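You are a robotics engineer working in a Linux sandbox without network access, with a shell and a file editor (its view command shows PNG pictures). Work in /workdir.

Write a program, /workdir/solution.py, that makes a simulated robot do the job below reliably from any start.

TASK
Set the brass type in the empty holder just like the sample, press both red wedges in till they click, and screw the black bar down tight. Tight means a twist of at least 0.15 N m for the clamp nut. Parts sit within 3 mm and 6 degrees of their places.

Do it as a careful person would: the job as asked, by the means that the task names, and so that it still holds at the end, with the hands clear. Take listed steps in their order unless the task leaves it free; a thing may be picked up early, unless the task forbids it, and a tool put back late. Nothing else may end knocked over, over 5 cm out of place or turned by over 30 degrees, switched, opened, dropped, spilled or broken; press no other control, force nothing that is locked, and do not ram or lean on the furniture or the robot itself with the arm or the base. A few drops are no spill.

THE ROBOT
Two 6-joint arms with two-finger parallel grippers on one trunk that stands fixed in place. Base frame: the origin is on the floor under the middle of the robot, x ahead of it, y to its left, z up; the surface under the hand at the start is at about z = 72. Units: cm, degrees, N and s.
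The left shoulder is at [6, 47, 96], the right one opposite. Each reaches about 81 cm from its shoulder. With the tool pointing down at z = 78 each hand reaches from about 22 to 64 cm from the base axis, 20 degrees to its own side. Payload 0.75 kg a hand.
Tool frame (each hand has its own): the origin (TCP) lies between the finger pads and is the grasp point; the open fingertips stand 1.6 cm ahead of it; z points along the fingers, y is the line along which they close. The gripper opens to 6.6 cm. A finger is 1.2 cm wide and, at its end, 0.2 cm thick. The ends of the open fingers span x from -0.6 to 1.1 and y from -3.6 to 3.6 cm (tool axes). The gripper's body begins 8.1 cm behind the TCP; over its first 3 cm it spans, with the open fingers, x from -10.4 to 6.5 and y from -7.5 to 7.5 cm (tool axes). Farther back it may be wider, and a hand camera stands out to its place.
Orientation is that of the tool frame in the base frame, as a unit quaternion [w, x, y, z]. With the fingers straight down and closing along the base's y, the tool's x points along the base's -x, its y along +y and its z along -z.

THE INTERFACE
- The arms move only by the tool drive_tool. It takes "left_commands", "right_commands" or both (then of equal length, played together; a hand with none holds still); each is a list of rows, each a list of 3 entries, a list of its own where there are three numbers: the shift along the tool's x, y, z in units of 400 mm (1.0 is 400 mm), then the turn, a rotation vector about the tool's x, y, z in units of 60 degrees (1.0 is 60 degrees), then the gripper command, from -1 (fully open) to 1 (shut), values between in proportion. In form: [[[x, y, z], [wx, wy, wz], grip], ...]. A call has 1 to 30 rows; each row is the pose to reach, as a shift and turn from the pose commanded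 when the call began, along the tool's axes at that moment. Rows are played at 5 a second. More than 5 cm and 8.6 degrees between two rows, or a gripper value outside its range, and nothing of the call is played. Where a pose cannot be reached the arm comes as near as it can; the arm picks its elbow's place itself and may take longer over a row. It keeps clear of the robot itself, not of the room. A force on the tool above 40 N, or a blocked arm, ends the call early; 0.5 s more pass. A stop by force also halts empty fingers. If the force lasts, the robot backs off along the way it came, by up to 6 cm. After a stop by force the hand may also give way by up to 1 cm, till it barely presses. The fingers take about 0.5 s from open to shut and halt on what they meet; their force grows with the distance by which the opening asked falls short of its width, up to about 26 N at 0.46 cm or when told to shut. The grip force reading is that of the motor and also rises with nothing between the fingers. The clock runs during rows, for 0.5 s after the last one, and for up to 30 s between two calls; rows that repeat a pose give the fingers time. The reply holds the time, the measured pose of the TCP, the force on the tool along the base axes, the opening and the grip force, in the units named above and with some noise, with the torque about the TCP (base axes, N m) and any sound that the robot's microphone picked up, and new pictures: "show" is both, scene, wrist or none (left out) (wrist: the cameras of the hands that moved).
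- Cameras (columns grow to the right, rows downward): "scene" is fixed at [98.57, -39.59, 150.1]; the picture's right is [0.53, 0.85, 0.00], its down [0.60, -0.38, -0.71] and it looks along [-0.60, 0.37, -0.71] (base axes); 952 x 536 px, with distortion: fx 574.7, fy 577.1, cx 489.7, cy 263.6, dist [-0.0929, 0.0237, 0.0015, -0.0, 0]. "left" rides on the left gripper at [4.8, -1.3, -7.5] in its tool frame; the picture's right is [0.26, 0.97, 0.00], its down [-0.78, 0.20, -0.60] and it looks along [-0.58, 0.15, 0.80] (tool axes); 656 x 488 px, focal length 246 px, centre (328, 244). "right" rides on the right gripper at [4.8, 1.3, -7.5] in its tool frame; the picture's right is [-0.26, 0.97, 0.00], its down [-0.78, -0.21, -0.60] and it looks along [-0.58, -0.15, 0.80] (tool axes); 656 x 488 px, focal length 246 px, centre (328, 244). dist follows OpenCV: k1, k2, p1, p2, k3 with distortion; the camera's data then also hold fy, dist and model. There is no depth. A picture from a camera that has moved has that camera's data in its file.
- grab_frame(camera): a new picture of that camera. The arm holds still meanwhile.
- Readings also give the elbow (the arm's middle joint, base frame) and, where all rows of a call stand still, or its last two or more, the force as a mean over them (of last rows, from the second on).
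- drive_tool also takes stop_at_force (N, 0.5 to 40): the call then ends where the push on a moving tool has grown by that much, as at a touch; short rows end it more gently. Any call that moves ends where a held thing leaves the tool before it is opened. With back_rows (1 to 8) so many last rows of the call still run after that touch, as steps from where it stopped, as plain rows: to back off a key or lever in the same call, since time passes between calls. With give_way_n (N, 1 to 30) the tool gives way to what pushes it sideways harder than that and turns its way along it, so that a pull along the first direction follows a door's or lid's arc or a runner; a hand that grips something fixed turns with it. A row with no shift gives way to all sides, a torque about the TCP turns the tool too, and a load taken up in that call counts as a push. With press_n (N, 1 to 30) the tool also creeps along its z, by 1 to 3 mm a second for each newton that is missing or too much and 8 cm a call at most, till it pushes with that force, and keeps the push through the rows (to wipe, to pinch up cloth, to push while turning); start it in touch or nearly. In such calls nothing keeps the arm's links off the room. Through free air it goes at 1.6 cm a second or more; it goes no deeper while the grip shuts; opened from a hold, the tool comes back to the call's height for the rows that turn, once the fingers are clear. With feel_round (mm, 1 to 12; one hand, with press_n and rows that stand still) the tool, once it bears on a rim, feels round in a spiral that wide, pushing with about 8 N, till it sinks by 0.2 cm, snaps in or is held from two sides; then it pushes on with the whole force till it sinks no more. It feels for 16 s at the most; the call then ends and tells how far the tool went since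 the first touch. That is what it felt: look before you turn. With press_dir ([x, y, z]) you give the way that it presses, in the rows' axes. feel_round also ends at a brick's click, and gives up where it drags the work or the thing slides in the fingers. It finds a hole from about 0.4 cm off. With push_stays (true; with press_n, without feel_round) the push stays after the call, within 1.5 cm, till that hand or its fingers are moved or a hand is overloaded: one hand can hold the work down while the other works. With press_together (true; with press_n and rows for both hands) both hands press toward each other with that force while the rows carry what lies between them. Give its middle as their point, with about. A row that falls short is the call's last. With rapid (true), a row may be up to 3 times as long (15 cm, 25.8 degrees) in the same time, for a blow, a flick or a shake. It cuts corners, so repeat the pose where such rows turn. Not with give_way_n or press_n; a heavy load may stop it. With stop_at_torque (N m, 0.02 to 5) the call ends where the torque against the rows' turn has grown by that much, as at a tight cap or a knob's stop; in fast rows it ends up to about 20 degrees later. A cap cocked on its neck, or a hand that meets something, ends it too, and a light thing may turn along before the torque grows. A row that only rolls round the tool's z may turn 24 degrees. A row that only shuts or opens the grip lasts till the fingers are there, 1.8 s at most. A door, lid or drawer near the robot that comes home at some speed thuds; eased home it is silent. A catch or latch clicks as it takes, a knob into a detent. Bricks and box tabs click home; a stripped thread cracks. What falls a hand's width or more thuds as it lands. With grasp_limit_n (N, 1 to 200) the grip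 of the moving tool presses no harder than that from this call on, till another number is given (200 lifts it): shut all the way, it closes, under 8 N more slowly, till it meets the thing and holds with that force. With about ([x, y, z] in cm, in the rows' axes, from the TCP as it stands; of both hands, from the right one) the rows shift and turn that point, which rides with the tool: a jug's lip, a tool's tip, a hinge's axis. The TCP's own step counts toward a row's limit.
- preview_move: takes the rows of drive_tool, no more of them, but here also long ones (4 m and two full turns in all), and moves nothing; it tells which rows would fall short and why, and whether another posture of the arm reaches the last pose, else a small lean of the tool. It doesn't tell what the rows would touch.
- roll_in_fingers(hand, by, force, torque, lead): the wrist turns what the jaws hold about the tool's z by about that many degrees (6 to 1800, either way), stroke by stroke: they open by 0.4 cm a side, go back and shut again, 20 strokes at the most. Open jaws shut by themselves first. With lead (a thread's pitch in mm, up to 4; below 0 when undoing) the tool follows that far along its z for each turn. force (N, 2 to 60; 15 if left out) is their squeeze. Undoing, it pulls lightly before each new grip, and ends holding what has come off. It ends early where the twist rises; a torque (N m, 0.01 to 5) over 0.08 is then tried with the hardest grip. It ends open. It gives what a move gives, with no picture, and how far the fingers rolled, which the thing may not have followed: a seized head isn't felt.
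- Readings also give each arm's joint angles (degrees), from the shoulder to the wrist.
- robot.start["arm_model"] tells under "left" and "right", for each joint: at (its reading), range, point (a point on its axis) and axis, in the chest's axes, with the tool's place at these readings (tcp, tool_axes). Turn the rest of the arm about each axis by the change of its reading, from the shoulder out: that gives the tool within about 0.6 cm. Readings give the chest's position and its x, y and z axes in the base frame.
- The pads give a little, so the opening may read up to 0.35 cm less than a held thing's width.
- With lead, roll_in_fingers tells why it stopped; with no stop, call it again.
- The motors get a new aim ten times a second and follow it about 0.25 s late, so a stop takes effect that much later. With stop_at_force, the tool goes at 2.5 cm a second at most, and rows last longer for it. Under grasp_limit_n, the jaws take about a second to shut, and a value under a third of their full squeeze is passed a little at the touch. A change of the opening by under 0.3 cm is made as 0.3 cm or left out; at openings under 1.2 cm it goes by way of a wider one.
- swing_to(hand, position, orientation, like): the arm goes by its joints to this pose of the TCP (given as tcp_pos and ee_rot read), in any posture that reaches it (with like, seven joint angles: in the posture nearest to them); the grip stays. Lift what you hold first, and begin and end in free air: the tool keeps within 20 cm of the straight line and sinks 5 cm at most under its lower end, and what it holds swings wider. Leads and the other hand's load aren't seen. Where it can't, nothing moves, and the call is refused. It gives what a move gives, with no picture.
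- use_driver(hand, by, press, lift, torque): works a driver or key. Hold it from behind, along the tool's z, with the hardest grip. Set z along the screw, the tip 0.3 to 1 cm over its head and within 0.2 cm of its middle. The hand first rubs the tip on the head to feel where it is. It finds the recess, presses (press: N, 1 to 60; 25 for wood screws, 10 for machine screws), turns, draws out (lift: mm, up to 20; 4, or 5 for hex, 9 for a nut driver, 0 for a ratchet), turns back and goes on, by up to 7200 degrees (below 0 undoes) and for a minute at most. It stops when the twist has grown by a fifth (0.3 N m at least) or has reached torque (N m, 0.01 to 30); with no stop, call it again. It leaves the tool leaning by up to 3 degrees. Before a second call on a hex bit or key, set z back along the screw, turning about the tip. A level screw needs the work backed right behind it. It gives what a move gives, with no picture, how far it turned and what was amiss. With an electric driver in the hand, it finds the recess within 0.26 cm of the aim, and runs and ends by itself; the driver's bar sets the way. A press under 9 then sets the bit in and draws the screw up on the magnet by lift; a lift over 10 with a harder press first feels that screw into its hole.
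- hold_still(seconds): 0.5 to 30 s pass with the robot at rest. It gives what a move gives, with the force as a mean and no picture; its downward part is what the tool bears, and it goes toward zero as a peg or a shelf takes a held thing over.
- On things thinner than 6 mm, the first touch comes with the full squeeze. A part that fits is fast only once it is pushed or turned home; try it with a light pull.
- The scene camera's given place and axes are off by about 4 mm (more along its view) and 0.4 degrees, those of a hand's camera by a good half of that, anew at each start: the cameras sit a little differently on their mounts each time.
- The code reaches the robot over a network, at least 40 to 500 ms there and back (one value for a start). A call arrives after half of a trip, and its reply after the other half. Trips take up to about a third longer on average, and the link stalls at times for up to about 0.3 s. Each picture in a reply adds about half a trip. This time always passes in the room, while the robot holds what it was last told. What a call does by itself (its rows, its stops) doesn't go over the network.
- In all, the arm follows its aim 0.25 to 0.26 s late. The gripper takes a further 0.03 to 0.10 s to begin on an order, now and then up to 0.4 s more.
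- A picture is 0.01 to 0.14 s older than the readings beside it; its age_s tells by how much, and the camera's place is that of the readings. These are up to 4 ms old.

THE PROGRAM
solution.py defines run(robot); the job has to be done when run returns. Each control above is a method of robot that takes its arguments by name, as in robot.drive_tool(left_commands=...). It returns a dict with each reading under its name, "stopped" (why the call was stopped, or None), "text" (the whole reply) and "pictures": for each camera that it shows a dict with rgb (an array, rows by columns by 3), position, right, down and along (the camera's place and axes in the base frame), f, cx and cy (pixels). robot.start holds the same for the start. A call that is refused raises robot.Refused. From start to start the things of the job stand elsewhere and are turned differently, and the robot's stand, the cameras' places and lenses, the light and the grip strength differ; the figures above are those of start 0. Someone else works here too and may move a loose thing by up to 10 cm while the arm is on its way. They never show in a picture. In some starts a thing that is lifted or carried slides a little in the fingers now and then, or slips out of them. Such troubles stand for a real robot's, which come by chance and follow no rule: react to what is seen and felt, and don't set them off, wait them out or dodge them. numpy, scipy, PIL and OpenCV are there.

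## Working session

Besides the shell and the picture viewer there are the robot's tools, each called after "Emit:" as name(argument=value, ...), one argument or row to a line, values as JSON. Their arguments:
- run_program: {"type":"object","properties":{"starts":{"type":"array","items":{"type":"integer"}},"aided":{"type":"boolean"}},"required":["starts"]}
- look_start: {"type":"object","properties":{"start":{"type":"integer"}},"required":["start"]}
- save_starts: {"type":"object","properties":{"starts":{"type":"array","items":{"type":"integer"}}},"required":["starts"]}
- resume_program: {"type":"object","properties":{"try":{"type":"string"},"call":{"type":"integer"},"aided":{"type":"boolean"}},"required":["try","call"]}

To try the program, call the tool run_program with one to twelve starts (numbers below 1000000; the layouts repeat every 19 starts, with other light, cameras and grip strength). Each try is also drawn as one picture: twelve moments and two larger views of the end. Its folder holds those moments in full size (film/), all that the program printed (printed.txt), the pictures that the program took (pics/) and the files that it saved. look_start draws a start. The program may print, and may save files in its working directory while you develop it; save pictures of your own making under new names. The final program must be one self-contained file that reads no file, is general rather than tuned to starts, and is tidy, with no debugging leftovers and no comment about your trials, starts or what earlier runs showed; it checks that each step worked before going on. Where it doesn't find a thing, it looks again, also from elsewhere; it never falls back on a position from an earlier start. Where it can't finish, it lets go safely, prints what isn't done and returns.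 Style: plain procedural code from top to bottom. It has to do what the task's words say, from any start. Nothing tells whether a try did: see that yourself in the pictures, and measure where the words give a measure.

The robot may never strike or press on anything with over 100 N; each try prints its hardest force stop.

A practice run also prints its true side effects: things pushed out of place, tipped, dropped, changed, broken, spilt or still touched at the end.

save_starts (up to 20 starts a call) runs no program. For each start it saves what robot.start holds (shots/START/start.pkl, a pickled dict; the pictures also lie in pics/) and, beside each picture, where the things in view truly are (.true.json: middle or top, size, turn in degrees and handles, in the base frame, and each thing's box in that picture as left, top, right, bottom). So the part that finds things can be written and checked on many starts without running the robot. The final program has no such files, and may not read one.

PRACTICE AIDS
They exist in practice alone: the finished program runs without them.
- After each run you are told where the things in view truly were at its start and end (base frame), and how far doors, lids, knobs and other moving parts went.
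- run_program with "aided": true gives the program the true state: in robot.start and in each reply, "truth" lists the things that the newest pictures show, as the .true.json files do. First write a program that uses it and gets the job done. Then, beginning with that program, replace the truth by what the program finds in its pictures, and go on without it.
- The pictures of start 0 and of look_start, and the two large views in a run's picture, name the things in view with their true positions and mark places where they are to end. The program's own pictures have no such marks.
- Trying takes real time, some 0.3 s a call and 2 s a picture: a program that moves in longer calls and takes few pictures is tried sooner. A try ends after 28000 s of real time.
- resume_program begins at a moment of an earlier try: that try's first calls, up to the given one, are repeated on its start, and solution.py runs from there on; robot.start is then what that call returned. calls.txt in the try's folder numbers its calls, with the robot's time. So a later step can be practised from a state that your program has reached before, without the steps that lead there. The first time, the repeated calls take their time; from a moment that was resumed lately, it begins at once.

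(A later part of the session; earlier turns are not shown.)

```bash
cd /workdir && cat src/50*
```

```text
# ---------------------------------------------------------------- the parts

# A part's frame lies in the middle of its underside, as it stands in the holder. A type's x is its width.
WIDTH = {"K": 2.1, "E": 1.8, "P": 1.9, "S": 2., "W": 2.7, "A": 2.3, "R": 2.2, "M": 2.4, "flower": 2.5, "wedge": 1.6}
FOOT_HALF, FOOT_TOP, BODY_HALF, BODY_TOP, GLYPH_TOP = 1.4, .6, 1., 3.1, 3.27
WEDGE_HALF, WEDGE_TOP = 1.05, 2.4
BAR_LENGTH, BAR_HALF, BAR_TOP, BORE = 22.8, 1.35, 1., .36
KNOB_RADIUS, KNOB_FACE, KNOB_TOP = .8, .71, 2.4
NUT_RADIUS, NUT_FACE, NUT_TOP = 1.08, 1.01, 1.3
LETTERS = {  # Outlines of the mirrored letters in tenths of a mm, with the metal on their left.
    "E": "-67 -77 67 -77 67 77 -61 77 -61 51 31 51 31 15 -55 15 -55 -12 31 -12 31 -49 -67 -49",
    "K": "-82 -77 -39 -77 19 -8 41 -24 41 -77 79 -77 79 77 41 77 41 10 -34 77 -77 77 -7 12",
    "M": "-98 -77 -61 -77 -60 35 -16 -77 17 -77 60 35 61 -77 98 -77 98 77 43 77 0 -35 -43 77 -98 77",
    "W": "-66 -77 -25 -77 0 33 26 -77 67 -77 110 77 73 77 47 -40 20 77 -20 77 -47 -40 -73 77 -110 77",
    "A": "-93 -77 -52 -77 -35 -39 35 -39 52 -77 93 -77 25 77 -25 77, 0 48 25 -12 -25 -12",
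    "P": "35 -77 71 -77 71 77 -14 77 -42 72 -60 60 -70 44 -72 20 -60 -5 -44 -17 -24 -23 35 -23,"
         "35 50 35 3 -14 3 -27 9 -33 22 -31 35 -24 45 -10 50",
    "R": "-85 -77 -42 -77 0 -19 46 -19 46 -77 83 -77 83 77 -16 77 -48 72 -67 59 -78 38 -76 18 -62 -3 -40 -14,"
         "46 51 46 8 -16 8 -30 12 -39 22 -39 38 -30 47 -16 51",
    "S": "-58 66 -70 50 -71 40 -38 36 -22 51 9 54 23 50 30 42 30 34 23 26 13 22 -39 12 -59 4 -75 -14 -77 -32 -73 -49 "
         "-54 -67 -24 -77 8 -78 34 -74 59 -62 76 -42 75 -32 42 -28 29 -43 14 -50 -12 -51 -32 -45 -39 -37 -39 -28 "
         "-26 -17 32 -4 57 7 68 24 69 42 63 57 42 72 14 78 -10 79 -34 76"}
GLYPHS = {kind: [np.array(line.split(), float).reshape(-1, 2) / 100 for line in text.split(",")]
          for kind, text in LETTERS.items()}
GLYPHS["flower"] = [circle(*petal, .275, 12)[:, :2] for petal in circle(0, 0, 0, .575, 6)] + [circle(0, 0, 0, .2, 12)[:, :2]]
SOLIDS = {kind: [((-WIDTH[kind] / 2, -FOOT_HALF, 0), (WIDTH[kind] / 2, FOOT_HALF, FOOT_TOP)),
                 ((-WIDTH[kind] / 2, -BODY_HALF, 0), (WIDTH[kind] / 2, BODY_HALF, BODY_TOP))] for kind in GLYPHS}
SOLIDS["wedge"] = [((-WIDTH["wedge"] / 2, -WEDGE_HALF, 0), (WIDTH["wedge"] / 2, WEDGE_HALF, WEDGE_TOP))]
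SOLIDS["nut"] = [((-NUT_RADIUS, -NUT_RADIUS, 0), (NUT_RADIUS, NUT_RADIUS, NUT_TOP))]
SOLIDS["bar"] = [((-BAR_LENGTH / 2, -BAR_HALF, 0), (BAR_LENGTH / 2, BAR_HALF, BAR_TOP)),
                 ((-KNOB_RADIUS, -KNOB_RADIUS, 0), (KNOB_RADIUS, KNOB_RADIUS, KNOB_TOP))]
BRASS, RED, BRIGHTER = (.5, .5, -1, STEP), (1, -.7, -.3, STEP), (.3, .5, .2, STEP)
CUBE = np.array(list(itertools.product((-1, 1), repeat=3)))
UPSIDE_DOWN = shift(z=WEDGE_TOP) @ turn(1, 180)
ON_TABLE, ANYHOW = np.array([.3, .3, .02, .2, .2, 8]), np.array([.3, .3, .25, 5, 5, 5])


def part_boxes(kind, pose):
    return [box(pose, *span) for span in SOLIDS[kind]]


def part_corners(kind):
    return np.array([corner for span in SOLIDS[kind] for corner in itertools.product(*zip(*span))])


def centre_of(kind):
    return np.array([0, 0, SOLIDS[kind][-1][1][2] / 2])


@functools.cache
def glyph_edges(kind):
    return np.vstack([edge_points(np.c_[line, np.full(len(line), GLYPH_TOP)], BRIGHTER, .12) for line in GLYPHS[kind]])


def part_edges(kind, eye, silhouette=None, plain=False):
    """The edges of a part that show from an eye in the part's frame; if plain, those of its bare shape."""
    if kind == "holder":
        return holder_edges(eye)
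    if kind == "wedge":
        half = [(.63, 0), (.79, .45), (.79, WEDGE_TOP)]
        upright = turn(0, 90)
        return carry_edges(upright, prism_edges(half + [(-x, z) for x, z in half[::-1]], -WEDGE_HALF, WEDGE_HALF,
                                                carry(inverse(upright), eye), silhouette or RED, .08))
    if kind == "nut":
        face = NUT_TOP * (eye[2] > NUT_TOP / 2)
        bore = edge_points(circle(0, 0, face, BORE, 30)[::-1 if face else 1], BRIGHTER)
        if eye[2] - NUT_TOP > .6 * size(eye[:2]) and not plain:
            return np.vstack([edge_points(circle(0, 0, NUT_TOP, NUT_FACE, 60), CONTRAST), bore])
        return np.vstack([prism_edges(circle(0, 0, 0, NUT_RADIUS - .03, 48), 0, NUT_TOP, eye, CONTRAST), bore])
    if kind == "bar":
        slab = prism_edges(rectangle(-BAR_LENGTH / 2, BAR_LENGTH / 2, -BAR_HALF, BAR_HALF, 0), 0, BAR_TOP, eye, CONTRAST, .3)
        return np.vstack([slab[~behind(eye, slab[:, :3], part_boxes(kind, np.eye(4))[1:])],
                          edge_points(circle(0, 0, KNOB_TOP, KNOB_FACE, 40), (.8, .8, .4, STEP))]
                         + [edge_points(circle(x, 0, BAR_TOP, BORE)[::-1], BRIGHTER) for x in (-STUD_Y, STUD_Y)])
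    half = [(FOOT_HALF, 0), (FOOT_HALF, FOOT_TOP), (BODY_HALF, FOOT_TOP), (BODY_HALF, BODY_TOP)]
    sideways = turn(2, 90) @ turn(0, 90)
    edges = carry_edges(sideways, prism_edges(half + [(-y, z) for y, z in half[::-1]], -WIDTH[kind] / 2, WIDTH[kind] / 2,
                                              carry(inverse(sideways), eye), silhouette or BRASS))
    edges = edges[~behind(eye, edges[:, :3], part_boxes(kind, np.eye(4)))]
    if eye[2] - GLYPH_TOP > .3 * size(eye[:2]) and not plain:
        edges = np.vstack([edges[edges[:, 2] < BODY_TOP - .01], glyph_edges(kind)])
    return edges


def fit_part(views, kind, pose, spread=ON_TABLE, about=None, others=(), reaches=(4, 2.5, 2), silhouette=None):
    """Moves a part's pose onto the edges in the views, within spreads along the axes of a frame.

    Gives the pose, the share of its visible edges that were found, and how far off they lie.
    """
    about = frame(pose[:3, 3]) if about is None else about
    local, step, spread = inverse(about) @ pose, np.zeros(6), np.array(spread)
    for reach in reaches:
        sights, shown = [], 0
        for view in views:
            eye = view.pose[:3, 3]
            edges = part_edges(kind, carry(inverse(pose), eye), silhouette)
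            points = carry(pose, edges[:, :3])
            edges = edges[in_sight(view, project(view, points)) & ~behind(eye, points, others, .05)]
            if len(edges):
                found, normal, strength = find_edges(view, pose, edges, reach)
                sights.append((view, edges[strength > 9, :3], found[strength > 9], normal[strength > 9]))
                shown += len(edges)
        if shown < 20:
            return pose, 0., 1.

        def misses(change):
            moved = about @ nudged(np.eye(4), (step + change) * spread) @ local
            return np.concatenate([((project(view, carry(moved, points)) - found) * normal).sum(1)
                                   for view, points, found, normal in sights])

        for tolerance in (reach / 2, reach / 4, reach / 4):
            miss, slope = slopes(misses, 6)
            weight = .5 / (1 + (miss / tolerance)**2)
            step = step - np.linalg.solve(slope.T @ (slope * weight[:, None]) + np.eye(6), slope.T @ (weight * miss) + step)
        pose = about @ nudged(np.eye(4), step * spread) @ local
    return pose, (abs(miss) < 1).sum() / shown, float((miss**2).clip(0, 1).sum() / (len(miss) + 1e-6))


def ranked_fits(views, kind, guesses, spread, others):
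    """Scores and poses of a part's fits from several guesses, the best first."""
    fits = [fit_part(views, kind, guess, spread, others=others, reaches=(10, 6, 3, 2),
                     silhouette=None if kind == "wedge" else CONTRAST) for guess in guesses]
    return sorted([(share * (1 - misfit), pose) for pose, share, misfit in fits] + [(0., np.eye(4))], key=lambda fit: -fit[0])


@functools.cache
def face_drawing(kind):
    drawing = np.zeros((161, 161), np.uint8)
    lines = GLYPHS.get(kind) or [circle(0, 0, 0, radius)[:, :2] for radius in (NUT_FACE, BORE)]
    cv2.fillPoly(drawing, [((line * 50 + 80) * 16).astype(np.int32) for line in lines], 255, cv2.LINE_AA, 4)
    return cv2.GaussianBlur(drawing.astype(np.float32), (0, 0), 3)


def standardized(values):
    values = values - values.mean(-1, keepdims=True)
    return values / (size(values)[..., None] + 1e-6)


def face_match(view, kind, pose):
    """How well the top of a type or nut shows its pattern; 0 where it is out of sight."""
    if kind == "nut":
        points = grid(-1, 1, -1, 1, NUT_TOP, .07)
        points = points[size(points[..., :2]) < 1]
    else:
        points = grid(.1 - WIDTH[kind] / 2, WIDTH[kind] / 2 - .1, -.9, .9, GLYPH_TOP, .06).reshape(-1, 3)
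    pixels = project(view, carry(pose, points))
    shows = in_sight(view, pixels)
    if shows.mean() < .75:
        return 0.
    seen, drawn = sample(view.image, pixels[None, shows])[0], sample(face_drawing(kind), points[None, shows, :2] * 50 + 80)[0]
    return float(standardized(seen @ BRIGHTER[:3]) @ standardized(drawn))


def spot_faces(view, kinds, level, zone, others=()):
    """Finds upright types or nuts that stand at a level, by the patterns on their tops."""
    top = NUT_TOP if kinds == ["nut"] else GLYPH_TOP
    places = grid(*zone, level + top, 1 / 7)
    pixels, eye = project(view, places), view.pose[:3, 3]
    picture = sample(view.image, pixels) @ np.float32(BRIGHTER[:3])
    shows = in_sight(view, pixels) & (size(places - eye) < min(36, 2 * (eye[2] - level - top)))
    contrast = cv2.blur(picture**2, (11, 11)) - cv2.blur(picture, (11, 11))**2
    rows, columns = np.nonzero((cv2.erode(shows.astype(np.uint8), np.ones((13, 13))) > 0)[7:-7, 7:-7] & (contrast > 150)[7:-7, 7:-7])
    patch = grid(-1, 1, -1, 1, 0, 1 / 7)
    disc = size(patch) < 1.03
    choices = list(itertools.product(kinds, range(0, 360 if top == GLYPH_TOP else 1, 10)))
    patterns = np.array([sample(face_drawing(kind), carry(turn(2, -yaw), patch)[..., :2] * 50 + 80)[disc] for kind, yaw in choices])
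    patches = np.lib.stride_tricks.sliding_window_view(picture, (15, 15))[rows, columns][:, disc]
    scores = standardized(patches) @ standardized(patterns).T
    places, best, finds = places[rows + 7, columns + 7] - (0, 0, top), scores.max(1), []
    while len(best) and best.max() > .6:
        place = places[best.argmax()]
        near = np.flatnonzero(size(places - place) < .45)
        best[size(places - place) < .5] = 0
        if behind(eye, place[None] + (0, 0, top), others)[0]:
            continue
        ranks, trials = scores[near].max(0), []
        while len(trials) < 4 and ranks.max() > scores[near].max() - .2:
            kind, yaw = choices[ranks.argmax()]
            pose = frame(places[near[scores[near, ranks.argmax()].argmax()]]) @ turn(2, yaw)
            pose, share, _ = fit_part([view], kind, pose, others=others, reaches=(2.5, 2))
            trials.append(Record(kind=kind, pose=pose, share=share, match=face_match(view, kind, pose)))
            ranks[[kind == other and abs((angle - yaw + 180) % 360 - 180) < 45 for other, angle in choices]] = -1
        find = max(trials, key=lambda trial: trial.match)
        if find.kind == "flower":
            fits = [fit_part([view], "flower", find.pose @ turn(2, yaw), others=others, reaches=(2.5, 2)) for yaw in (0, 60, 120)]
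            find.pose, find.share, _ = max(fits, key=lambda fit: fit[1])
        if find.match > .72 and find.share > (.75 if find.kind == "nut" else .3 if find.match > .85 else .55):
            finds.append(find)
            best[size(places - place) < 1.4] = 0
    return finds


def resting_poses(kind):
    """A part's poses on the table, each with its middle over the origin: upright, and on each of its four sides."""
    lean = 90 + np.degrees(np.arctan2(FOOT_HALF - BODY_HALF, BODY_TOP - FOOT_TOP)) * (kind in GLYPHS)
    tips = [np.eye(4), turn(1, 90), turn(0, lean), turn(1, -90), turn(0, -lean)]
    corners = [carry(tip, part_corners(kind)) for tip in tips]
    return [shift(*-(c.max(0) + c.min(0))[:2] / 2, -c[:, 2].min()) @ tip for tip, c in zip(tips, corners)]


def draw_boxes(picture, view, boxes, corner=(0, 0)):
    for pose, half in boxes:
        points = carry(pose, CUBE * half)
        if carry(inverse(view.pose), points)[:, 2].min() > 1:
            hull = cv2.convexHull((16 * (project(view, points) - corner)).astype(np.int32))
            cv2.fillConvexPoly(picture, hull, 1, shift=4)
    return picture


def tint(view, kind):
    """Where a view shows the colour of a kind of part: red, bright steel, dark grey or brass."""
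    red, green, blue = cv2.split(cv2.GaussianBlur(view.image, (0, 0), .8))
    if kind == "nut":
        return (np.minimum(red, blue) - 160).clip(0, 30) / 30
    if kind == "bar":
        blueness = np.log((blue + 15) / (red + 15))
        return np.exp(-((blueness - blueness.clip(-.2, 0)) / .14)**2) * (red < 170)
    if kind == "wedge":
        return np.minimum(red - 1.5 * green - 5, blue + 25 - .8 * green).clip(0, 12) / 12
    return np.minimum(np.minimum(red + 12, 1.5 * green) - 1.3 * blue - 12, 2.4 * green - red).clip(0, 12) / 12


def covered(view, others):
    return cv2.dilate(draw_boxes(view.hidden.copy(), view, others), np.ones((5, 5)))


def blots(view, colour, zone, least):
    """The places where a patch of a colour, about as large as a part, shows over the table."""
    places, eye = grid(*zone, 1., .25), view.pose[:3, 3]
    cover = cv2.GaussianBlur(sample(colour, project(view, places)) * (size(places - eye) < min(36, 2 * eye[2])), (0, 0), 3)
    while cover.max() > least:
        place = places[np.unravel_index(cover.argmax(), cover.shape)]
        cover[size(places - place) < 2.2] = 0
        yield place


def spot_wedges(view, zone, others=()):
    """Finds wedges on the table by their red outlines."""
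    colour, finds = tint(view, "wedge") * (1 - covered(view, others)), []
    for place in blots(view, colour, zone, .62):
        centre = project(view, place)
        half = int(2.8 * view.focal[0] / carry(inverse(view.pose), place)[2])
        slack, corner = half // 3, centre.round() - half
        window = cv2.getRectSubPix(colour, (2 * (half + slack) + 1,) * 2, tuple(corner + half))
        trials = []
        for rest in resting_poses("wedge")[:3]:
            best = (0, None)
            for yaw in range(0, 180, 10):
                pose = shift(*place[:2]) @ turn(2, yaw) @ rest
                score = likeness(window, draw_boxes(np.zeros((2 * half + 1,) * 2, np.uint8), view, part_boxes("wedge", pose), corner))
                if score.max() > best[0]:
                    offset = np.array(np.unravel_index(score.argmax(), score.shape))[::-1] - slack
                    rays = np.c_[([centre, centre + offset] - view.centre) / view.focal, [1, 1]]
                    best = (score.max(), frame(np.diff(on_plane(view.pose, rays, 1.), axis=0)[0]) @ pose)
            if best[0] > .6:
                pose, share, _ = fit_part([view], "wedge", best[1], others=others, reaches=(3, 2, 2))
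                trials.append(Record(kind="wedge", pose=pose, share=share, match=share * best[0]))
        find = max(trials, key=lambda trial: trial.match, default=None)
        if find and find.share > .65:
            finds.append(find)
    return finds


def straight_edges(view, count=12):
    """For each of some directions, how many pixels away the nearest straight edge of that direction lies."""
    image, (y, x) = np.log(view.image + 30), np.mgrid[-9:10, -9:10]
    rows, columns = np.indices(image.shape[:2])
    strengths, crests = [], []
    for angle in np.arange(count) * np.pi / count:
        across, along = y * np.cos(angle) - x * np.sin(angle), x * np.cos(angle) + y * np.sin(angle)
        kernel = across * np.exp(-across**2 / 2 - along**2 / 32)
        strength = np.sqrt((cv2.filter2D(image, -1, np.float32(kernel / kernel.clip(0).sum()))**2).sum(-1))
        beside = [sample(strength, np.dstack([columns - side * np.sin(angle), rows + side * np.cos(angle)])) for side in (-1, 1)]
        strengths.append(strength)
        crests.append(strength >= np.maximum(*beside))
    edges = np.array(crests) & (strengths > np.maximum(.25, .85 * np.max(strengths, 0)))
    return np.array([cv2.distanceTransform(np.uint8(~found), cv2.DIST_L2, 3) for found in edges])


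@functools.cache
def outlines(kind, count=36):
    """Directions all round a part's middle; for each, some points of the edges that show from there, and their length."""
    ways = unit(np.random.default_rng(0).normal(size=(400, 3)))
    shown = [part_edges(kind, centre_of(kind) + 16 * way, plain=True) for way in ways]
    edges = np.float32([rows[np.linspace(0, len(rows) - 1, count).astype(int), :6] for rows in shown])
    lengths = np.array([size(np.cross(rows[:, 3:6], way)).sum() for rows, way in zip(shown, ways)])
    return ways, edges[..., :3] - np.float32(centre_of(kind)), edges[..., 3:], lengths / lengths.mean()


def distinct(poses, step):
    """The first of each lot of poses that are alike."""
    cells = np.c_[poses[:, :3, 3], 2 * poses[:, :3, 2], 2 * abs(poses[:, :3, 0])] // step
    return poses[np.sort(np.unique(cells, axis=0, return_index=True)[1])]


def drop_poses(kind, poses, boxes):
    """Raises or lowers poses of a part's middle till the part touches the table or the boxes."""
    origin, ground = poses[:, :3, 3].mean(0), np.zeros((481, 481), np.float32)
    for corners in sorted((carry(pose, CUBE * half) for pose, half in boxes), key=lambda corners: corners[:, 2].max()):
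        cv2.fillConvexPoly(ground, cv2.convexHull(np.int32((corners - origin)[:, :2] * 10 + 240.5)), corners[:, 2].max())
    skin = np.vstack([np.linspace(a, b, int(size(a - b) / .8) + 2) for a, b in itertools.combinations(part_corners(kind), 2) if (a != b).sum() == 1])
    spots = np.float32(np.unique(skin, axis=0) - centre_of(kind)) @ np.float32(np.swapaxes(poses[:, :3, :3], 1, 2)) + np.float32(poses[:, None, :3, 3])
    poses[:, 2, 3] += (sample(cv2.erode(ground, np.ones((5, 5))), (spots - origin)[..., :2] * 10 + 240) - spots[..., 2]).max(1)
    return poses


def locate_stray(views, kind, place, parts, holder):
    """The score and the pose of a part that has come to rest anyhow near a place, on the table or on other things.

    Many poses are dropped there, and those that fit the pictures' edges and colours best are varied further.
    """
    ways, points, directions, lengths = outlines(kind)
    corners, random, maps = np.float32(part_corners(kind) - centre_of(kind)), state.random, []
    for view in views:
        red, _, blue = cv2.split(view.image)
        hidden = covered(view, parts)
        colour = cv2.GaussianBlur((tint(view, kind) - np.float32(blue > 1.25 * red + 10)) * (1 - hidden), (0, 0), 2)
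        shade = np.pad(np.where(view.hidden, 99, hidden * STUD_TOP - 1)[1:-1, 1:-1], 1, constant_values=99)
        maps.append((straight_edges(view) * size(view.pose[:3, 3] - place) / view.focal[0], colour, shade))

    def rate(poses, slack):
        axes, places = np.float32(np.swapaxes(poses[:, :3, :3], 1, 2)), np.float32(poses[:, None, :3, 3])
        scores = -.04 * poses[:, 2, 3]
        for view, (distances, colour, shade) in zip(views, maps):
            way = (((view.pose[:3, 3] - places) @ poses[:, :3, :3])[:, 0] @ ways.T).argmax(1)
            spots = points[way] @ axes + places
            pixels = project(view, spots)
            along = project(view, spots + .1 * directions[way] @ axes) - pixels
            slant = np.rint(np.arctan2(along[..., 1], along[..., 0]) / np.pi * len(distances)).astype(int) % len(distances)
            x, y = np.moveaxis(pixels.round().clip(0, np.array(shade.shape[::-1]) - 1).astype(int), -1, 0)
            fit = (np.exp(-(distances[slant, y, x] / slack)**2) - .3) * (spots[..., 2] > shade[y, x])
            scores += fit.mean(1) * lengths[way] + .3 * sample(colour, project(view, .6 * corners @ axes + places)).mean(1)
        return scores / len(views)

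    def varied(poses, scatter):
        swing = np.degrees(1 / np.sqrt((corners**2).sum(1).max() - (corners**2).max(0)))
        steps = random.normal(0, scatter, (len(poses), 6)) * np.r_[1, 1, 1, swing]
        return drop_poses(kind, poses @ nudged(np.eye(4), steps), parts + holder)

    rests = np.array(resting_poses(kind) + [turn(0, 180)])[:1 if kind == "bar" else 6, :3, :3]
    lots = [varied(frame(place + random.normal(0, 1.3, (24000, 3))) @ turn(2, random.uniform(0, 360, 24000))
                   @ frame(axes=random.choice(rests, 24000)), scatter) for scatter in (0, 0, .45, .45, .9, .9)]
    poses, scores = np.vstack(lots), np.hstack([rate(lot, .4) for lot in lots])
    for scatter, slack in ((.3, .3), (.2, .22), (.12, .16), (.08, .12)):
        poses = varied(np.repeat(distinct(poses[np.argsort(-scores)[:4000]], 2 * scatter)[:500], 40, 0), scatter)
        scores = rate(poses, slack)
    poses = distinct(poses[np.argsort(-scores)[:2000]], .5)[:12]
    score, pose = ranked_fits(views, kind, poses @ frame(-centre_of(kind)), ANYHOW, parts + holder)[0]
    return score if kind == "bar" else scores.max(), pose


def which_way_up(view, pose, others=()):
    """Points along a wedge toward its plain end, the longer the clearer the bevel shows."""
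    fits = [fit_part([view], "wedge", pose @ flip, ON_TABLE * [1, 1, 3, 2, 2, 1], others=others, reaches=(2.5, 2))
            for flip in (np.eye(4), UPSIDE_DOWN)]
    return pose[:3, 2] * np.clip(fits[1][2] - fits[0][2], -.2, .2) * (max(fits[0][1], fits[1][1]) > .8)


def spot_bar(view, zone, others=()):
    """Finds the bar, a dark grey strip on the blue table."""
    places = grid(zone[0] - 13, zone[1] + 13, zone[2] - 13, zone[3] + 13, BAR_TOP, 1 / 3)
    pixels = project(view, places)
    shows = in_sight(view, pixels) & ~behind(view.pose[:3, 3], places.reshape(-1, 3), others).reshape(places.shape[:2])
    shows &= size(places - view.pose[:3, 3]) < 2.5 * view.pose[2, 3]
    grey = np.float32(np.where(shows, sample(tint(view, "bar"), pixels) - .4, 0))
    scores, yaws = [], range(0, 180, 2)
    for yaw in yaws:
        x, y, _ = np.moveaxis(abs(carry(turn(2, -yaw), grid(-13, 13, -13, 13, 0, 1 / 3))), -1, 0)
        inside, around = (x < BAR_LENGTH / 2) & (y < BAR_HALF), (x < BAR_LENGTH / 2 + 1.4) & (y < BAR_HALF + 1.4)
        pattern = inside / inside.sum() - (around & ~inside) / (around & ~inside).sum()
        scores.append(cv2.matchTemplate(grey, np.float32(pattern), cv2.TM_CCORR))
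    scores, places = np.array(scores), places[39:-39, 39:-39] * (1, 1, 0)
    for _ in range(6):
        k, i, j = np.unravel_index(scores.argmax(), scores.shape)
        pose, share, _ = fit_part([view], "bar", frame(places[i, j]) @ turn(2, yaws[k]), ON_TABLE * [3, 3, 1, 1, 1, 1],
                                  others=others, reaches=(8, 4, 2.5, 2))
        if share > .8 and scores.max() > .3:
            return [Record(kind="bar", pose=pose, share=share, match=share * scores.max())]
        scores[:, size(places - places[i, j]) < 5] = 0
    return []
```

```bash
cd /workdir && cat src/60* dev/harness.py dev/full.py dev/e18.py
```

```text
# ---------------------------------------------------------------- moving about and looking

# Loose parts are sought in ZONE. The rest of the bench, behind the work and to its sides, is kept clear of.
ZONE = (-18, 14, -48, 54)
BENCH = [box(np.eye(4), (10.5, -38, 0), (60, -14, 3.2)), box(np.eye(4), (11, -14, 0), (60, 26, 2.6)),
         box(np.eye(4), (8.5, -70, 0), (60, -39, 36)), box(np.eye(4), (18, 33, 0), (60, 70, 60)),
         box(np.eye(4), (26, -70, 0), (60, 70, 60))]
TIP = np.array([.22, 0, 1.75])
PALM = np.vstack([grid(-4, 6.5, -7.5, 7.5, -8.1, 1.5).reshape(-1, 3)[::3], rectangle(-4, 6.5, -7.5, 7.5, -8.1),
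                  grid(-10.5, -10.5, -3, 3, -9.5, 1)[0], grid(-11.5, -11.5, -3, 3, -11.6, 1)[0],
                  grid(-7.5, -7.5, -3, 3, -8.8, 1.5)[0], rectangle(-4, 4, -4, 4, -20)])
PARKED = np.array([10, -30, 110, 0, 90, 0.])
TRAVEL_HEIGHT = 6.


def hand_points(opening):
    """Points all over the gripper, in the tool's frame."""
    points = [PALM]
    for side in (-1, 1):
        rings = finger_corners(opening, side)
        rings = np.concatenate([np.linspace(rings[0], rings[1], 8), rings[2:]])
        points += [rings.reshape(-1, 3), ((rings[:, ::2] + rings[:, 1::2]) / 2).reshape(-1, 3)]
    return np.vstack(points)


def all_boxes(parts):
    return [solid for part in parts for solid in part_boxes(part.kind, part.pose)]


def obstacles(without=None):
    return all_boxes(part for part in state.parts if part is not without and not part.hand) + holder_boxes() + state.sample_boxes


def clearance(poses, points, boxes, enough=1.):
    """For each pose, how far the points that ride on it stay from the table, the bench and the boxes."""
    spots = np.float32(points @ np.swapaxes(poses[:, :3, :3], 1, 2) + poses[:, None, :3, 3])
    least = spots[..., 2].min(1).clip(None, enough)
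    low = spots[..., 2] < 5 + enough
    for solids, chosen in ((boxes + BENCH[:2], low), (BENCH[2:], spots[..., 0] > 8 - enough)):
        owners, (x, y, z) = np.nonzero(chosen)[0], spots[chosen].T.copy()
        for pose, half in solids:
            span = abs(pose[:3, :3]) @ half + enough
            near = np.flatnonzero((abs(y - pose[1, 3]) < span[1]) & (abs(x - pose[0, 3]) < span[0]))
            beyond = abs((np.c_[x[near], y[near], z[near]] - pose[:3, 3]) @ pose[:3, :3]) - half
            np.minimum.at(least, owners[near], size(beyond.clip(0)) + beyond.max(1).clip(None, 0))
    return least


def tool_now(hand):
    return tool_pose(hand, state.joints[hand])


def held_by(hand):
    return next((part for part in state.parts if part.hand == hand), None)


def riding_points(hand):
    part = held_by(hand)
    points = hand_points(state.opening[hand])
    return np.vstack([points, carry(inverse(part.grasp), part_corners(part.kind))]) if part else points


def move(hand, tools, speed=8., forces=(), **options):
    """Moves the tool straight through true poses, pushing at each with a force (N) if given."""
    corners, line, pushes = [tool_now(hand)] + list(tools), [], []
    forces = np.vstack([np.zeros(3), *forces, np.zeros((len(tools) - len(forces), 3))])
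    for i in range(len(tools)):
        step = gap(corners[i], corners[i + 1])
        count = int(max(size(step[:3]), size(step[3:]) / 6)) + 1
        line += list(nudged(corners[i], np.arange(1, count + 1)[:, None] / count * step))
        pushes += list(np.linspace(forces[i], forces[i + 1], count + 1)[1:])
    joints = joints_for(hand, np.array(line))
    if joint_room(joints[-1]) < -2:
        raise Trouble("a pose is out of reach")
    path = [q + COMPLIANCE * np.degrees(push @ jacobian(q, TIP)[:3]) / 100
            for q, push in zip(joints, pushes) if joint_room(q) >= -2]
    return follow(hand, path, speed, **options)


def ease(hand):
    """Takes the push off a hand and leaves it where it is."""
    play(hand, [state.joints[hand] - SAG * weight_torques(hand, state.joints[hand])])


def settle(hand, tool, within=(.2, .2, .2, 9), point=TIP, tries=4):
    """Moves on toward a pose till a point of the tool is near enough to its place, and its yaw too."""
    goal, extra, last = tool @ frame(point), np.zeros(6), np.zeros(6)
    for _ in range(tries):
        miss = gap(tool_now(hand) @ frame(point), goal)
        if (abs(miss[[0, 1, 2, 5]]) < within).all():
            break
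        extra, last = np.where(miss * last > .01, extra + .5 * miss, extra / 2).clip(-.3, .3), miss
        move(hand, [nudged(goal, extra) @ frame(np.negative(point))])
    say('settled', _, gap(goal, tool_now(hand) @ frame(point))[[0, 1, 2, 5]])  # DEV


def set_jaws(hand, opening, rows=3):
    state.asked[hand] = float(np.clip(opening, 0, FULL_OPENING))
    play(hand, [state.aim[hand]] * rows)


def rise(hand, speed=8.):
    """Lifts the hand and what it holds straight up, above everything on the table."""
    tool = tool_now(hand)
    height = TRAVEL_HEIGHT - carry(tool, riding_points(hand))[:, 2].min()
    if height > .7:
        joints = joints_for(hand, shift(z=np.linspace(0, height, 6)[1:]) @ tool)
        for i in np.flatnonzero(joint_room(joints) < 0):
            joints[i] = (joints[i - 1] if i else state.joints[hand]) - [0, height / 5, 0, 0, 0, 0]
        follow(hand, joints, speed)


def travel(hand, goal):
    """Takes a hand through free air to joint readings, a part without tipping it. The other hand gets out of the way."""
    other = HANDS[hand == "left"]
    if goal is not PARKED and abs(state.joints[other] - PARKED).max() > 8:
        travel(other, PARKED)
    rise(hand)
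    path, points = np.linspace(state.joints[hand], goal, 17), riding_points(hand)
    step = gap(tool_now(hand), tool_pose(hand, goal))
    for way_round in (1 - 360 / max(size(step[3:]), 1), 1) if held_by(hand) else ():
        level = joints_for(hand, nudged(tool_now(hand), np.linspace(0, step * np.repeat((1, way_round), 3), 17)))
        if joint_room(level[1:-1]).min() > 0 and abs(np.diff(level, axis=0)).max() < 35:
            path = level
    for _ in range(60):
        tools = tool_pose(hand, path[1:-1])
        low = (points @ tools[:, 2, :3].T + tools[:, 2, 3]).min(0) < TRAVEL_HEIGHT + np.minimum(
            2, .08 * abs(goal - path[0]).max()) * np.sin(np.arange(1, 16) * np.pi / 16) - .5
        tight = low | (clearance(tools, points, [], 2.) < 2) | (joint_room(path[1:-1]) < -1)
        if not tight.any():
            break
        path[1:-1, 1] -= np.convolve(tight, [.3, .7, .3], "same").clip(0, 1) * .7
    follow(hand, path[1:], 22., rest=2)


def sight_holder(view, near):
    """Moves a view's pose so that it is exact near a point of the holder, if enough of that shows."""
    others = all_boxes(state.parts)
    pose, share, _ = fit_part([view], "holder", np.eye(4), np.array([.25, .25, .2, .4, .4, .4]), frame(near), others, (12, 7, 4, 2))
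    say('holder', share, gap(frame(near), pose @ frame(near)))  # DEV
    if share > .8:
        view.pose = exact = inverse(pose) @ view.pose
        if sight_camera(view, ((3, 2),), others):
            calibrate()
        view.pose = exact


def look_down(hand, near):
    """Opens a hand and takes its picture, made exact near a point of the holder."""
    if state.asked[hand] < FULL_OPENING:
        set_jaws(hand, FULL_OPENING, 2)
    view = snap(hand)
    sight_holder(view, near)
    return view


def look(points, weights, distance, favour=lambda eyes: 1):
    """Takes the picture that shows most of the weighted points. Gives it, and how well it shows each."""
    best, count, random = (0, None), 1500, state.random
    for hand in HANDS:
        mount = state.model.arms[hand].mount
        tools = (turn(2, random.uniform(-180, 180, count)) @ turn(1, 180 - random.uniform(0, 45, count))
                 @ turn(2, random.uniform(-180, 180, count)))
        rays = np.c_[random.uniform(-.4, .4, count), random.uniform(-.65, -.45, count), np.ones(count)]
        aimed = carry(mount, rays / size(rays)[:, None] * distance)
        targets = points[random.choice(len(points), count, p=weights / weights.sum())]
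        tools[:, :3, 3] = targets - (tools[:, :3, :3] @ aimed[..., None])[..., 0]
        joints, riding = joints_for(hand, tools), hand_points(FULL_OPENING)
        usable = (joint_room(joints) > 4) & ((riding @ tools[:, 2, :3].T + tools[:, 2, 3]).min(0) > TRAVEL_HEIGHT - .5)
        usable[usable] = clearance(tools[usable], riding, [], 2.5) > 2.4
        cameras, joints = tools[usable] @ mount, joints[usable]
        rays = points - cameras[:, None, :3, 3]
        x, y, z = np.moveaxis(rays @ cameras[:, :3, :3], -1, 0)
        shown = (abs(x) < 1.15 * z) & (y > -.88 * z) & (y < -.3 * z)
        shown = shown * np.clip((-rays[..., 2] / size(rays) - .55) / .3, 0, 1) * np.clip(3.6 - 2.3 * size(rays) / distance, 0, 1)
        effort = abs(joints - state.joints[hand]).max(1, initial=0) + 60 * (abs(state.joints[hand] - PARKED).max() < 8)
        scores = shown @ weights * favour(cameras[:, :3, 3]) / (1 + effort / 500)
        if scores.max(initial=0) > best[0]:
            best = (scores.max(), hand, joints[scores.argmax()], shown[scores.argmax()])
    if not best[0]:
        raise Trouble("no camera can be brought to see the place")
    state.asked[best[1]] = FULL_OPENING
    travel(*best[1:3])
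    view = snap(best[1])
    wide = [(22, 0)] * all(evidence.hand != view.hand for evidence in state.evidence)
    if sight_camera(view, wide + [(8, 0), (3, 3), (3, 2)], all_boxes(state.parts) + state.sample_boxes):
        calibrate()
    return view, best[3]


def unlike(views, place, eyes):
    """How far the eyes' lines of sight to a place are from those of some views."""
    apart = [size(unit(eyes - place) - unit(view.pose[:3, 3] - place)) for view in views]
    return np.min([np.full(len(eyes), .7)] + apart, 0)


def look_closely(place, views, others):
    """Takes a picture of a place, past the other things and from another side than some views."""
    view = look(place[None], np.ones(1), 16, lambda eyes: unlike(views, place, eyes) * np.where(behind(place, eyes, others, .1), .2, 1))[0]
    if (abs(place[:2]) < (HOLDER_X + 2, HOLDER_Y + 2)).all():
        sight_holder(view, place)
    return view


# ---------------------------------------------------------------- knowing where the parts are

def middle(part):
    return carry(part.pose, centre_of(part.kind))


def beside_holder(part):
    return size((abs(middle(part)[:2]) - (HOLDER_X, HOLDER_Y)).clip(0))


def part_room(part, step=np.eye(4)):
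    """How far a part stays from the table and the other things, once it is moved by a step."""
    points = np.vstack([np.linspace(a, b, 7) for a, b in itertools.combinations(part_corners(part.kind), 2)])
    return clearance((step @ part.pose)[None], points, obstacles(part))[0]


def in_full_sight(view, part):
    points = carry(part.pose, np.r_[part_corners(part.kind), [(0, 0, 1)]])
    eye, top = view.pose[:3, 3], points[:, 2] > points[:, 2].mean()
    return (in_sight(view, project(view, points), 12).all() and size(points[-1] - eye) < min(27, 1.5 * eye[2])
            and not behind(eye, points[top], obstacles(part)).any())


def take_stock(view, zone=ZONE):
    """Brings the list of loose parts up to date with a view."""
    fixed = holder_boxes() + state.sample_boxes + [
        solid for part in state.parts if part.placed or part.hand for solid in part_boxes(part.kind, part.pose)]
    finds = spot_faces(view, list(GLYPHS), 0, zone, fixed) + spot_faces(view, ["nut"], 0, zone, fixed)
    finds += spot_wedges(view, zone, fixed) + spot_bar(view, ZONE, fixed)
    finds = [find for find in finds if beside_holder(find) > .6]
    loose = [part for part in state.parts if not (part.placed or part.hand) and beside_holder(part) > 0]
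    for find in finds:
        find.worth = find.match / size(middle(find) - view.pose[:3, 3])
        same = [part for part in loose if size(middle(part) - middle(find)) < 1.4 or part.kind == find.kind == "bar"]
        part = same[0] if same else Record(**vars(find), hand=None, placed=False, up=np.zeros(3))
        if not same:
            state.parts.append(part)
        elif find.worth > part.worth or size(middle(part) - middle(find)) > .5:
            vars(part).update(vars(find))
        if part.kind == "wedge":
            part.up = part.pose[:3, 2] * (part.pose[:3, 2] @ (part.up + which_way_up(view, find.pose, fixed)))
            part.pose = part.pose @ UPSIDE_DOWN if part.pose[:3, 2] @ part.up < 0 else part.pose
    for part in loose:
        if all(size(middle(part) - middle(find)) > 1.4 for find in finds) and in_full_sight(view, part):
            if fit_part([view], part.kind, part.pose, others=obstacles(part))[1] < .6:
                state.parts = [other for other in state.parts if other is not part]


def missing():
    return state.wanted - Counter(part.kind for part in state.parts)


def stray_places(view):
    """Where a view shows the colour of a missing part, or a nut on the holder, with no known part there."""
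    known = all_boxes(state.parts) + state.sample_boxes + BENCH[:2]
    marks = [box(shift(x, 6.15, FLOOR), (-1, -.75, 0), (1, .75, .01)) for x in (-ROW_X, ROW_X)]
    zone, places = np.add(ZONE, (2.5, -2.5, 0, 0)), []
    for kind in {"flower" if kind in GLYPHS else kind for kind in missing()} - {"bar"}:
        hidden = covered(view, known + (holder_boxes() if kind == "nut" else marks))
        places += blots(view, tint(view, kind) * (1 - hidden), zone, .3)
    for level in (RIM, RIM + BAR_TOP, FLOOR + GLYPH_TOP) if "nut" in missing() else ():
        finds = spot_faces(view, ["nut"], level, (-7, 7, -14, 14))
        places += [middle(find) for find in finds if all(size(middle(find) - middle(part)) > 1.5 for part in state.parts)]
    return places


def seek_stray(place):
    """Looks at a place from three sides, for a missing part that has toppled or fallen onto something."""
    views, fits, place = [], [], place + (0, 0, 1)
    while missing() and len(views) < 3:
        views.append(look_closely(place, views, obstacles()))
        take_stock(views[-1])
    for kind in missing():
        part = Record(kind=kind, pose=frame(place - centre_of(kind)), hand=None, placed=False, up=np.zeros(3), worth=1.)
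        for _ in range(2):
            start = middle(part)
            score, part.pose = locate_stray(views, kind, start, all_boxes(state.parts) + state.sample_boxes, holder_boxes())
            if size(middle(part) - start) < 2:
                break
        say('stray', kind, place, float(score), gap(np.eye(4), part.pose), float(part_room(part)))  # DEV
        if score > .3 and all(size(middle(part) - middle(other)) > 1.2 for other in state.parts):
            fits.append((score, part))
    if fits:
        part = max(fits, key=lambda fit: fit[0])[1]
        if part.kind in ("nut", "wedge") and part.pose[2, 2] < -.7:
            part.pose = part.pose @ shift(z=2 * centre_of(part.kind)[2]) @ turn(1, 180)
        state.parts.append(part)
        state.last_seen = middle(part)


def survey(near=None):
    """Looks over the table, first near a place if one is given, till every part is accounted for."""
    points = grid(ZONE[0] + 3, ZONE[1] - 4, ZONE[2] + 5, ZONE[3] - 6, 2., 2.5).reshape(-1, 3)
    weights = np.ones(len(points)) if near is None else .02 + np.exp(-(size(points - near * (1, 1, 0)) / 10)**2)
    tried = []
    for count in range(24):
        if not missing():
            return
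        say('missing', *missing())  # DEV
        view, shown = look(points, weights, 23)
        weights *= 1 - .9 * shown
        take_stock(view)
        places = stray_places(view) if near is not None or count > 7 else []
        if near is not None and count % 6 == 2:
            places, tried = places + [near.clip(None, (99, 99, 2))], []
        for place in places:
            if missing() and all(size(place - old) > 2.5 for old in tried):
                seek_stray(place)
                tried.append(place)
    if missing():
        raise Lost("not to be found: " + ", ".join(missing()))

# ================= dev harness
import pickle, time, traceback, os, sys
LOG = []
class Spy:
    def __init__(self, robot):
        self.r = robot; self.start = robot.start; self.Refused = robot.Refused; self.n = 0; self.tag = ''
    def __getattr__(self, name):
        def call(**kw):
            r = getattr(self.r, name)(**kw); self.n += 1
            e = {k: v for k, v in r.items() if k != 'pictures'}
            e['pictures'] = {c: {k: (cv2.imencode('.png', v, [cv2.IMWRITE_PNG_COMPRESSION, 1])[1] if k == 'rgb' else v) for k, v in p.items()} for c, p in (r.get('pictures') or {}).items()}
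            e.update(name=name, n=self.n, tag=self.tag, kw={k: v for k, v in kw.items() if not k.endswith('commands')},
                     moved=[k[:-9] for k in kw if k.endswith('commands')], rows=max([len(v) for k, v in kw.items() if k.endswith('commands')] + [0]),
                     aim0=dict(state.aim), values=state.values.copy(), load=dict(state.load), asked=dict(state.asked))
            if LOG: LOG[-1]['aim'] = dict(state.aim)
            LOG.append(e); return r
        return call
def say(*a):
    with open('say.txt', 'a') as f: print('%4d %6.1f' % (state.robot.n, state.reply['clock']), *[np.round(x, 2) if isinstance(x, (np.ndarray, float)) else x for x in a], file=f)
def dump():
    if LOG: LOG[-1]['aim'] = dict(state.aim)
    keep = {k: v for k, v in vars(state).items() if k not in ('robot',)}
    pickle.dump((LOG, keep), open('log.pkl', 'wb'))
def checkpoint(name):
    keep = {k: v for k, v in vars(state).items() if k not in ('robot',)}
    pickle.dump(keep, open('cp_%s.pkl' % name, 'wb')); say('checkpoint', name)
def restore(robot, path):
    vars(state).update(pickle.load(open(path, 'rb'))); state.robot = robot; take_readings(robot.start)
job_run = run
def run(robot):
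    np.set_printoptions(linewidth=200, suppress=True)
    try: main(Spy(robot))
    except Exception:
        print(traceback.format_exc()[-900:])
    finally: dump()
def truth_of(name):
    r = state.robot.grab_frame(camera='scene')
    return [(t['centre'], t['yaw'], t['tilt']) for t in r.get('truth', []) if name in t['name']]
def heard():
    t = state.reply['text']; return t[t.index('heard'):][:40].split('\n')[0] if 'heard' in t else ''
def rel(name):
    r = state.robot.grab_frame(camera='scene')
    return ' '.join('%s y%d t%d' % (t['centre'], t['yaw'], t['tilt']) for t in r.get('truth', []) if name in t['name'])
def felt(hand):
    r = state.reply; return np.array(r.get(hand + '_mean force', r[hand + '_ft_force'])), np.array(r[hand + '_wrist_torque'])
def whole(robot, first=-1, last=99):
    """runs steps first..last with checkpoints"""
    for i, (name, step) in enumerate(job_steps(), -1):
        if first <= i <= last:
            checkpoint('s%d' % i); say('STEP', i, name); t0 = time.process_time()
            try: attempt(step)
            except (Trouble, robot.Refused) as t:
                print('FAILED', i, name, t); break
            say('cpu', time.process_time() - t0)
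    checkpoint('end'); attempt(clear_hands); print('clock', state.reply['clock'])
def main(robot):
    state.robot = robot
    begin(robot)
    whole(robot)
def wedge_truth(tag):
    r = state.robot.r.grab_frame(camera='scene')
    t = min((t for t in r['truth'] if 'wedge' in t['name']), key=lambda t: -t['centre'][2])
    print(tag, t['centre'], t['yaw'], t['tilt'], t['foot_top_z'], carry(tool_now('left'), TIP).round(2), state.opening['left'])
def resume_state(robot, run, cpname, n):
    restore(robot, '/workdir/runs/%s/cp_%s.pkl' % (run, cpname))
    L, _ = pickle.load(open('/workdir/runs/%s/log.pkl' % run, 'rb'))
    e = [e for e in L if e['n'] == n][0]
    state.values = e['values']; state.model = build_model(state.values); state.aim = dict(e['aim']); state.load = dict(e['load']); state.asked = dict(e['asked'])
def main(robot):
    resume_state(robot, '053_start1020', 's13', 449)
    hand = 'left'
    wedge_truth('held')
    for w in (2.1, 2.4, 2.7, 3.0, 3.4):
        set_jaws(hand, w, 2)
        wedge_truth('open')
    rise(hand)
    wedge_truth('up')
def dump(): pass
```

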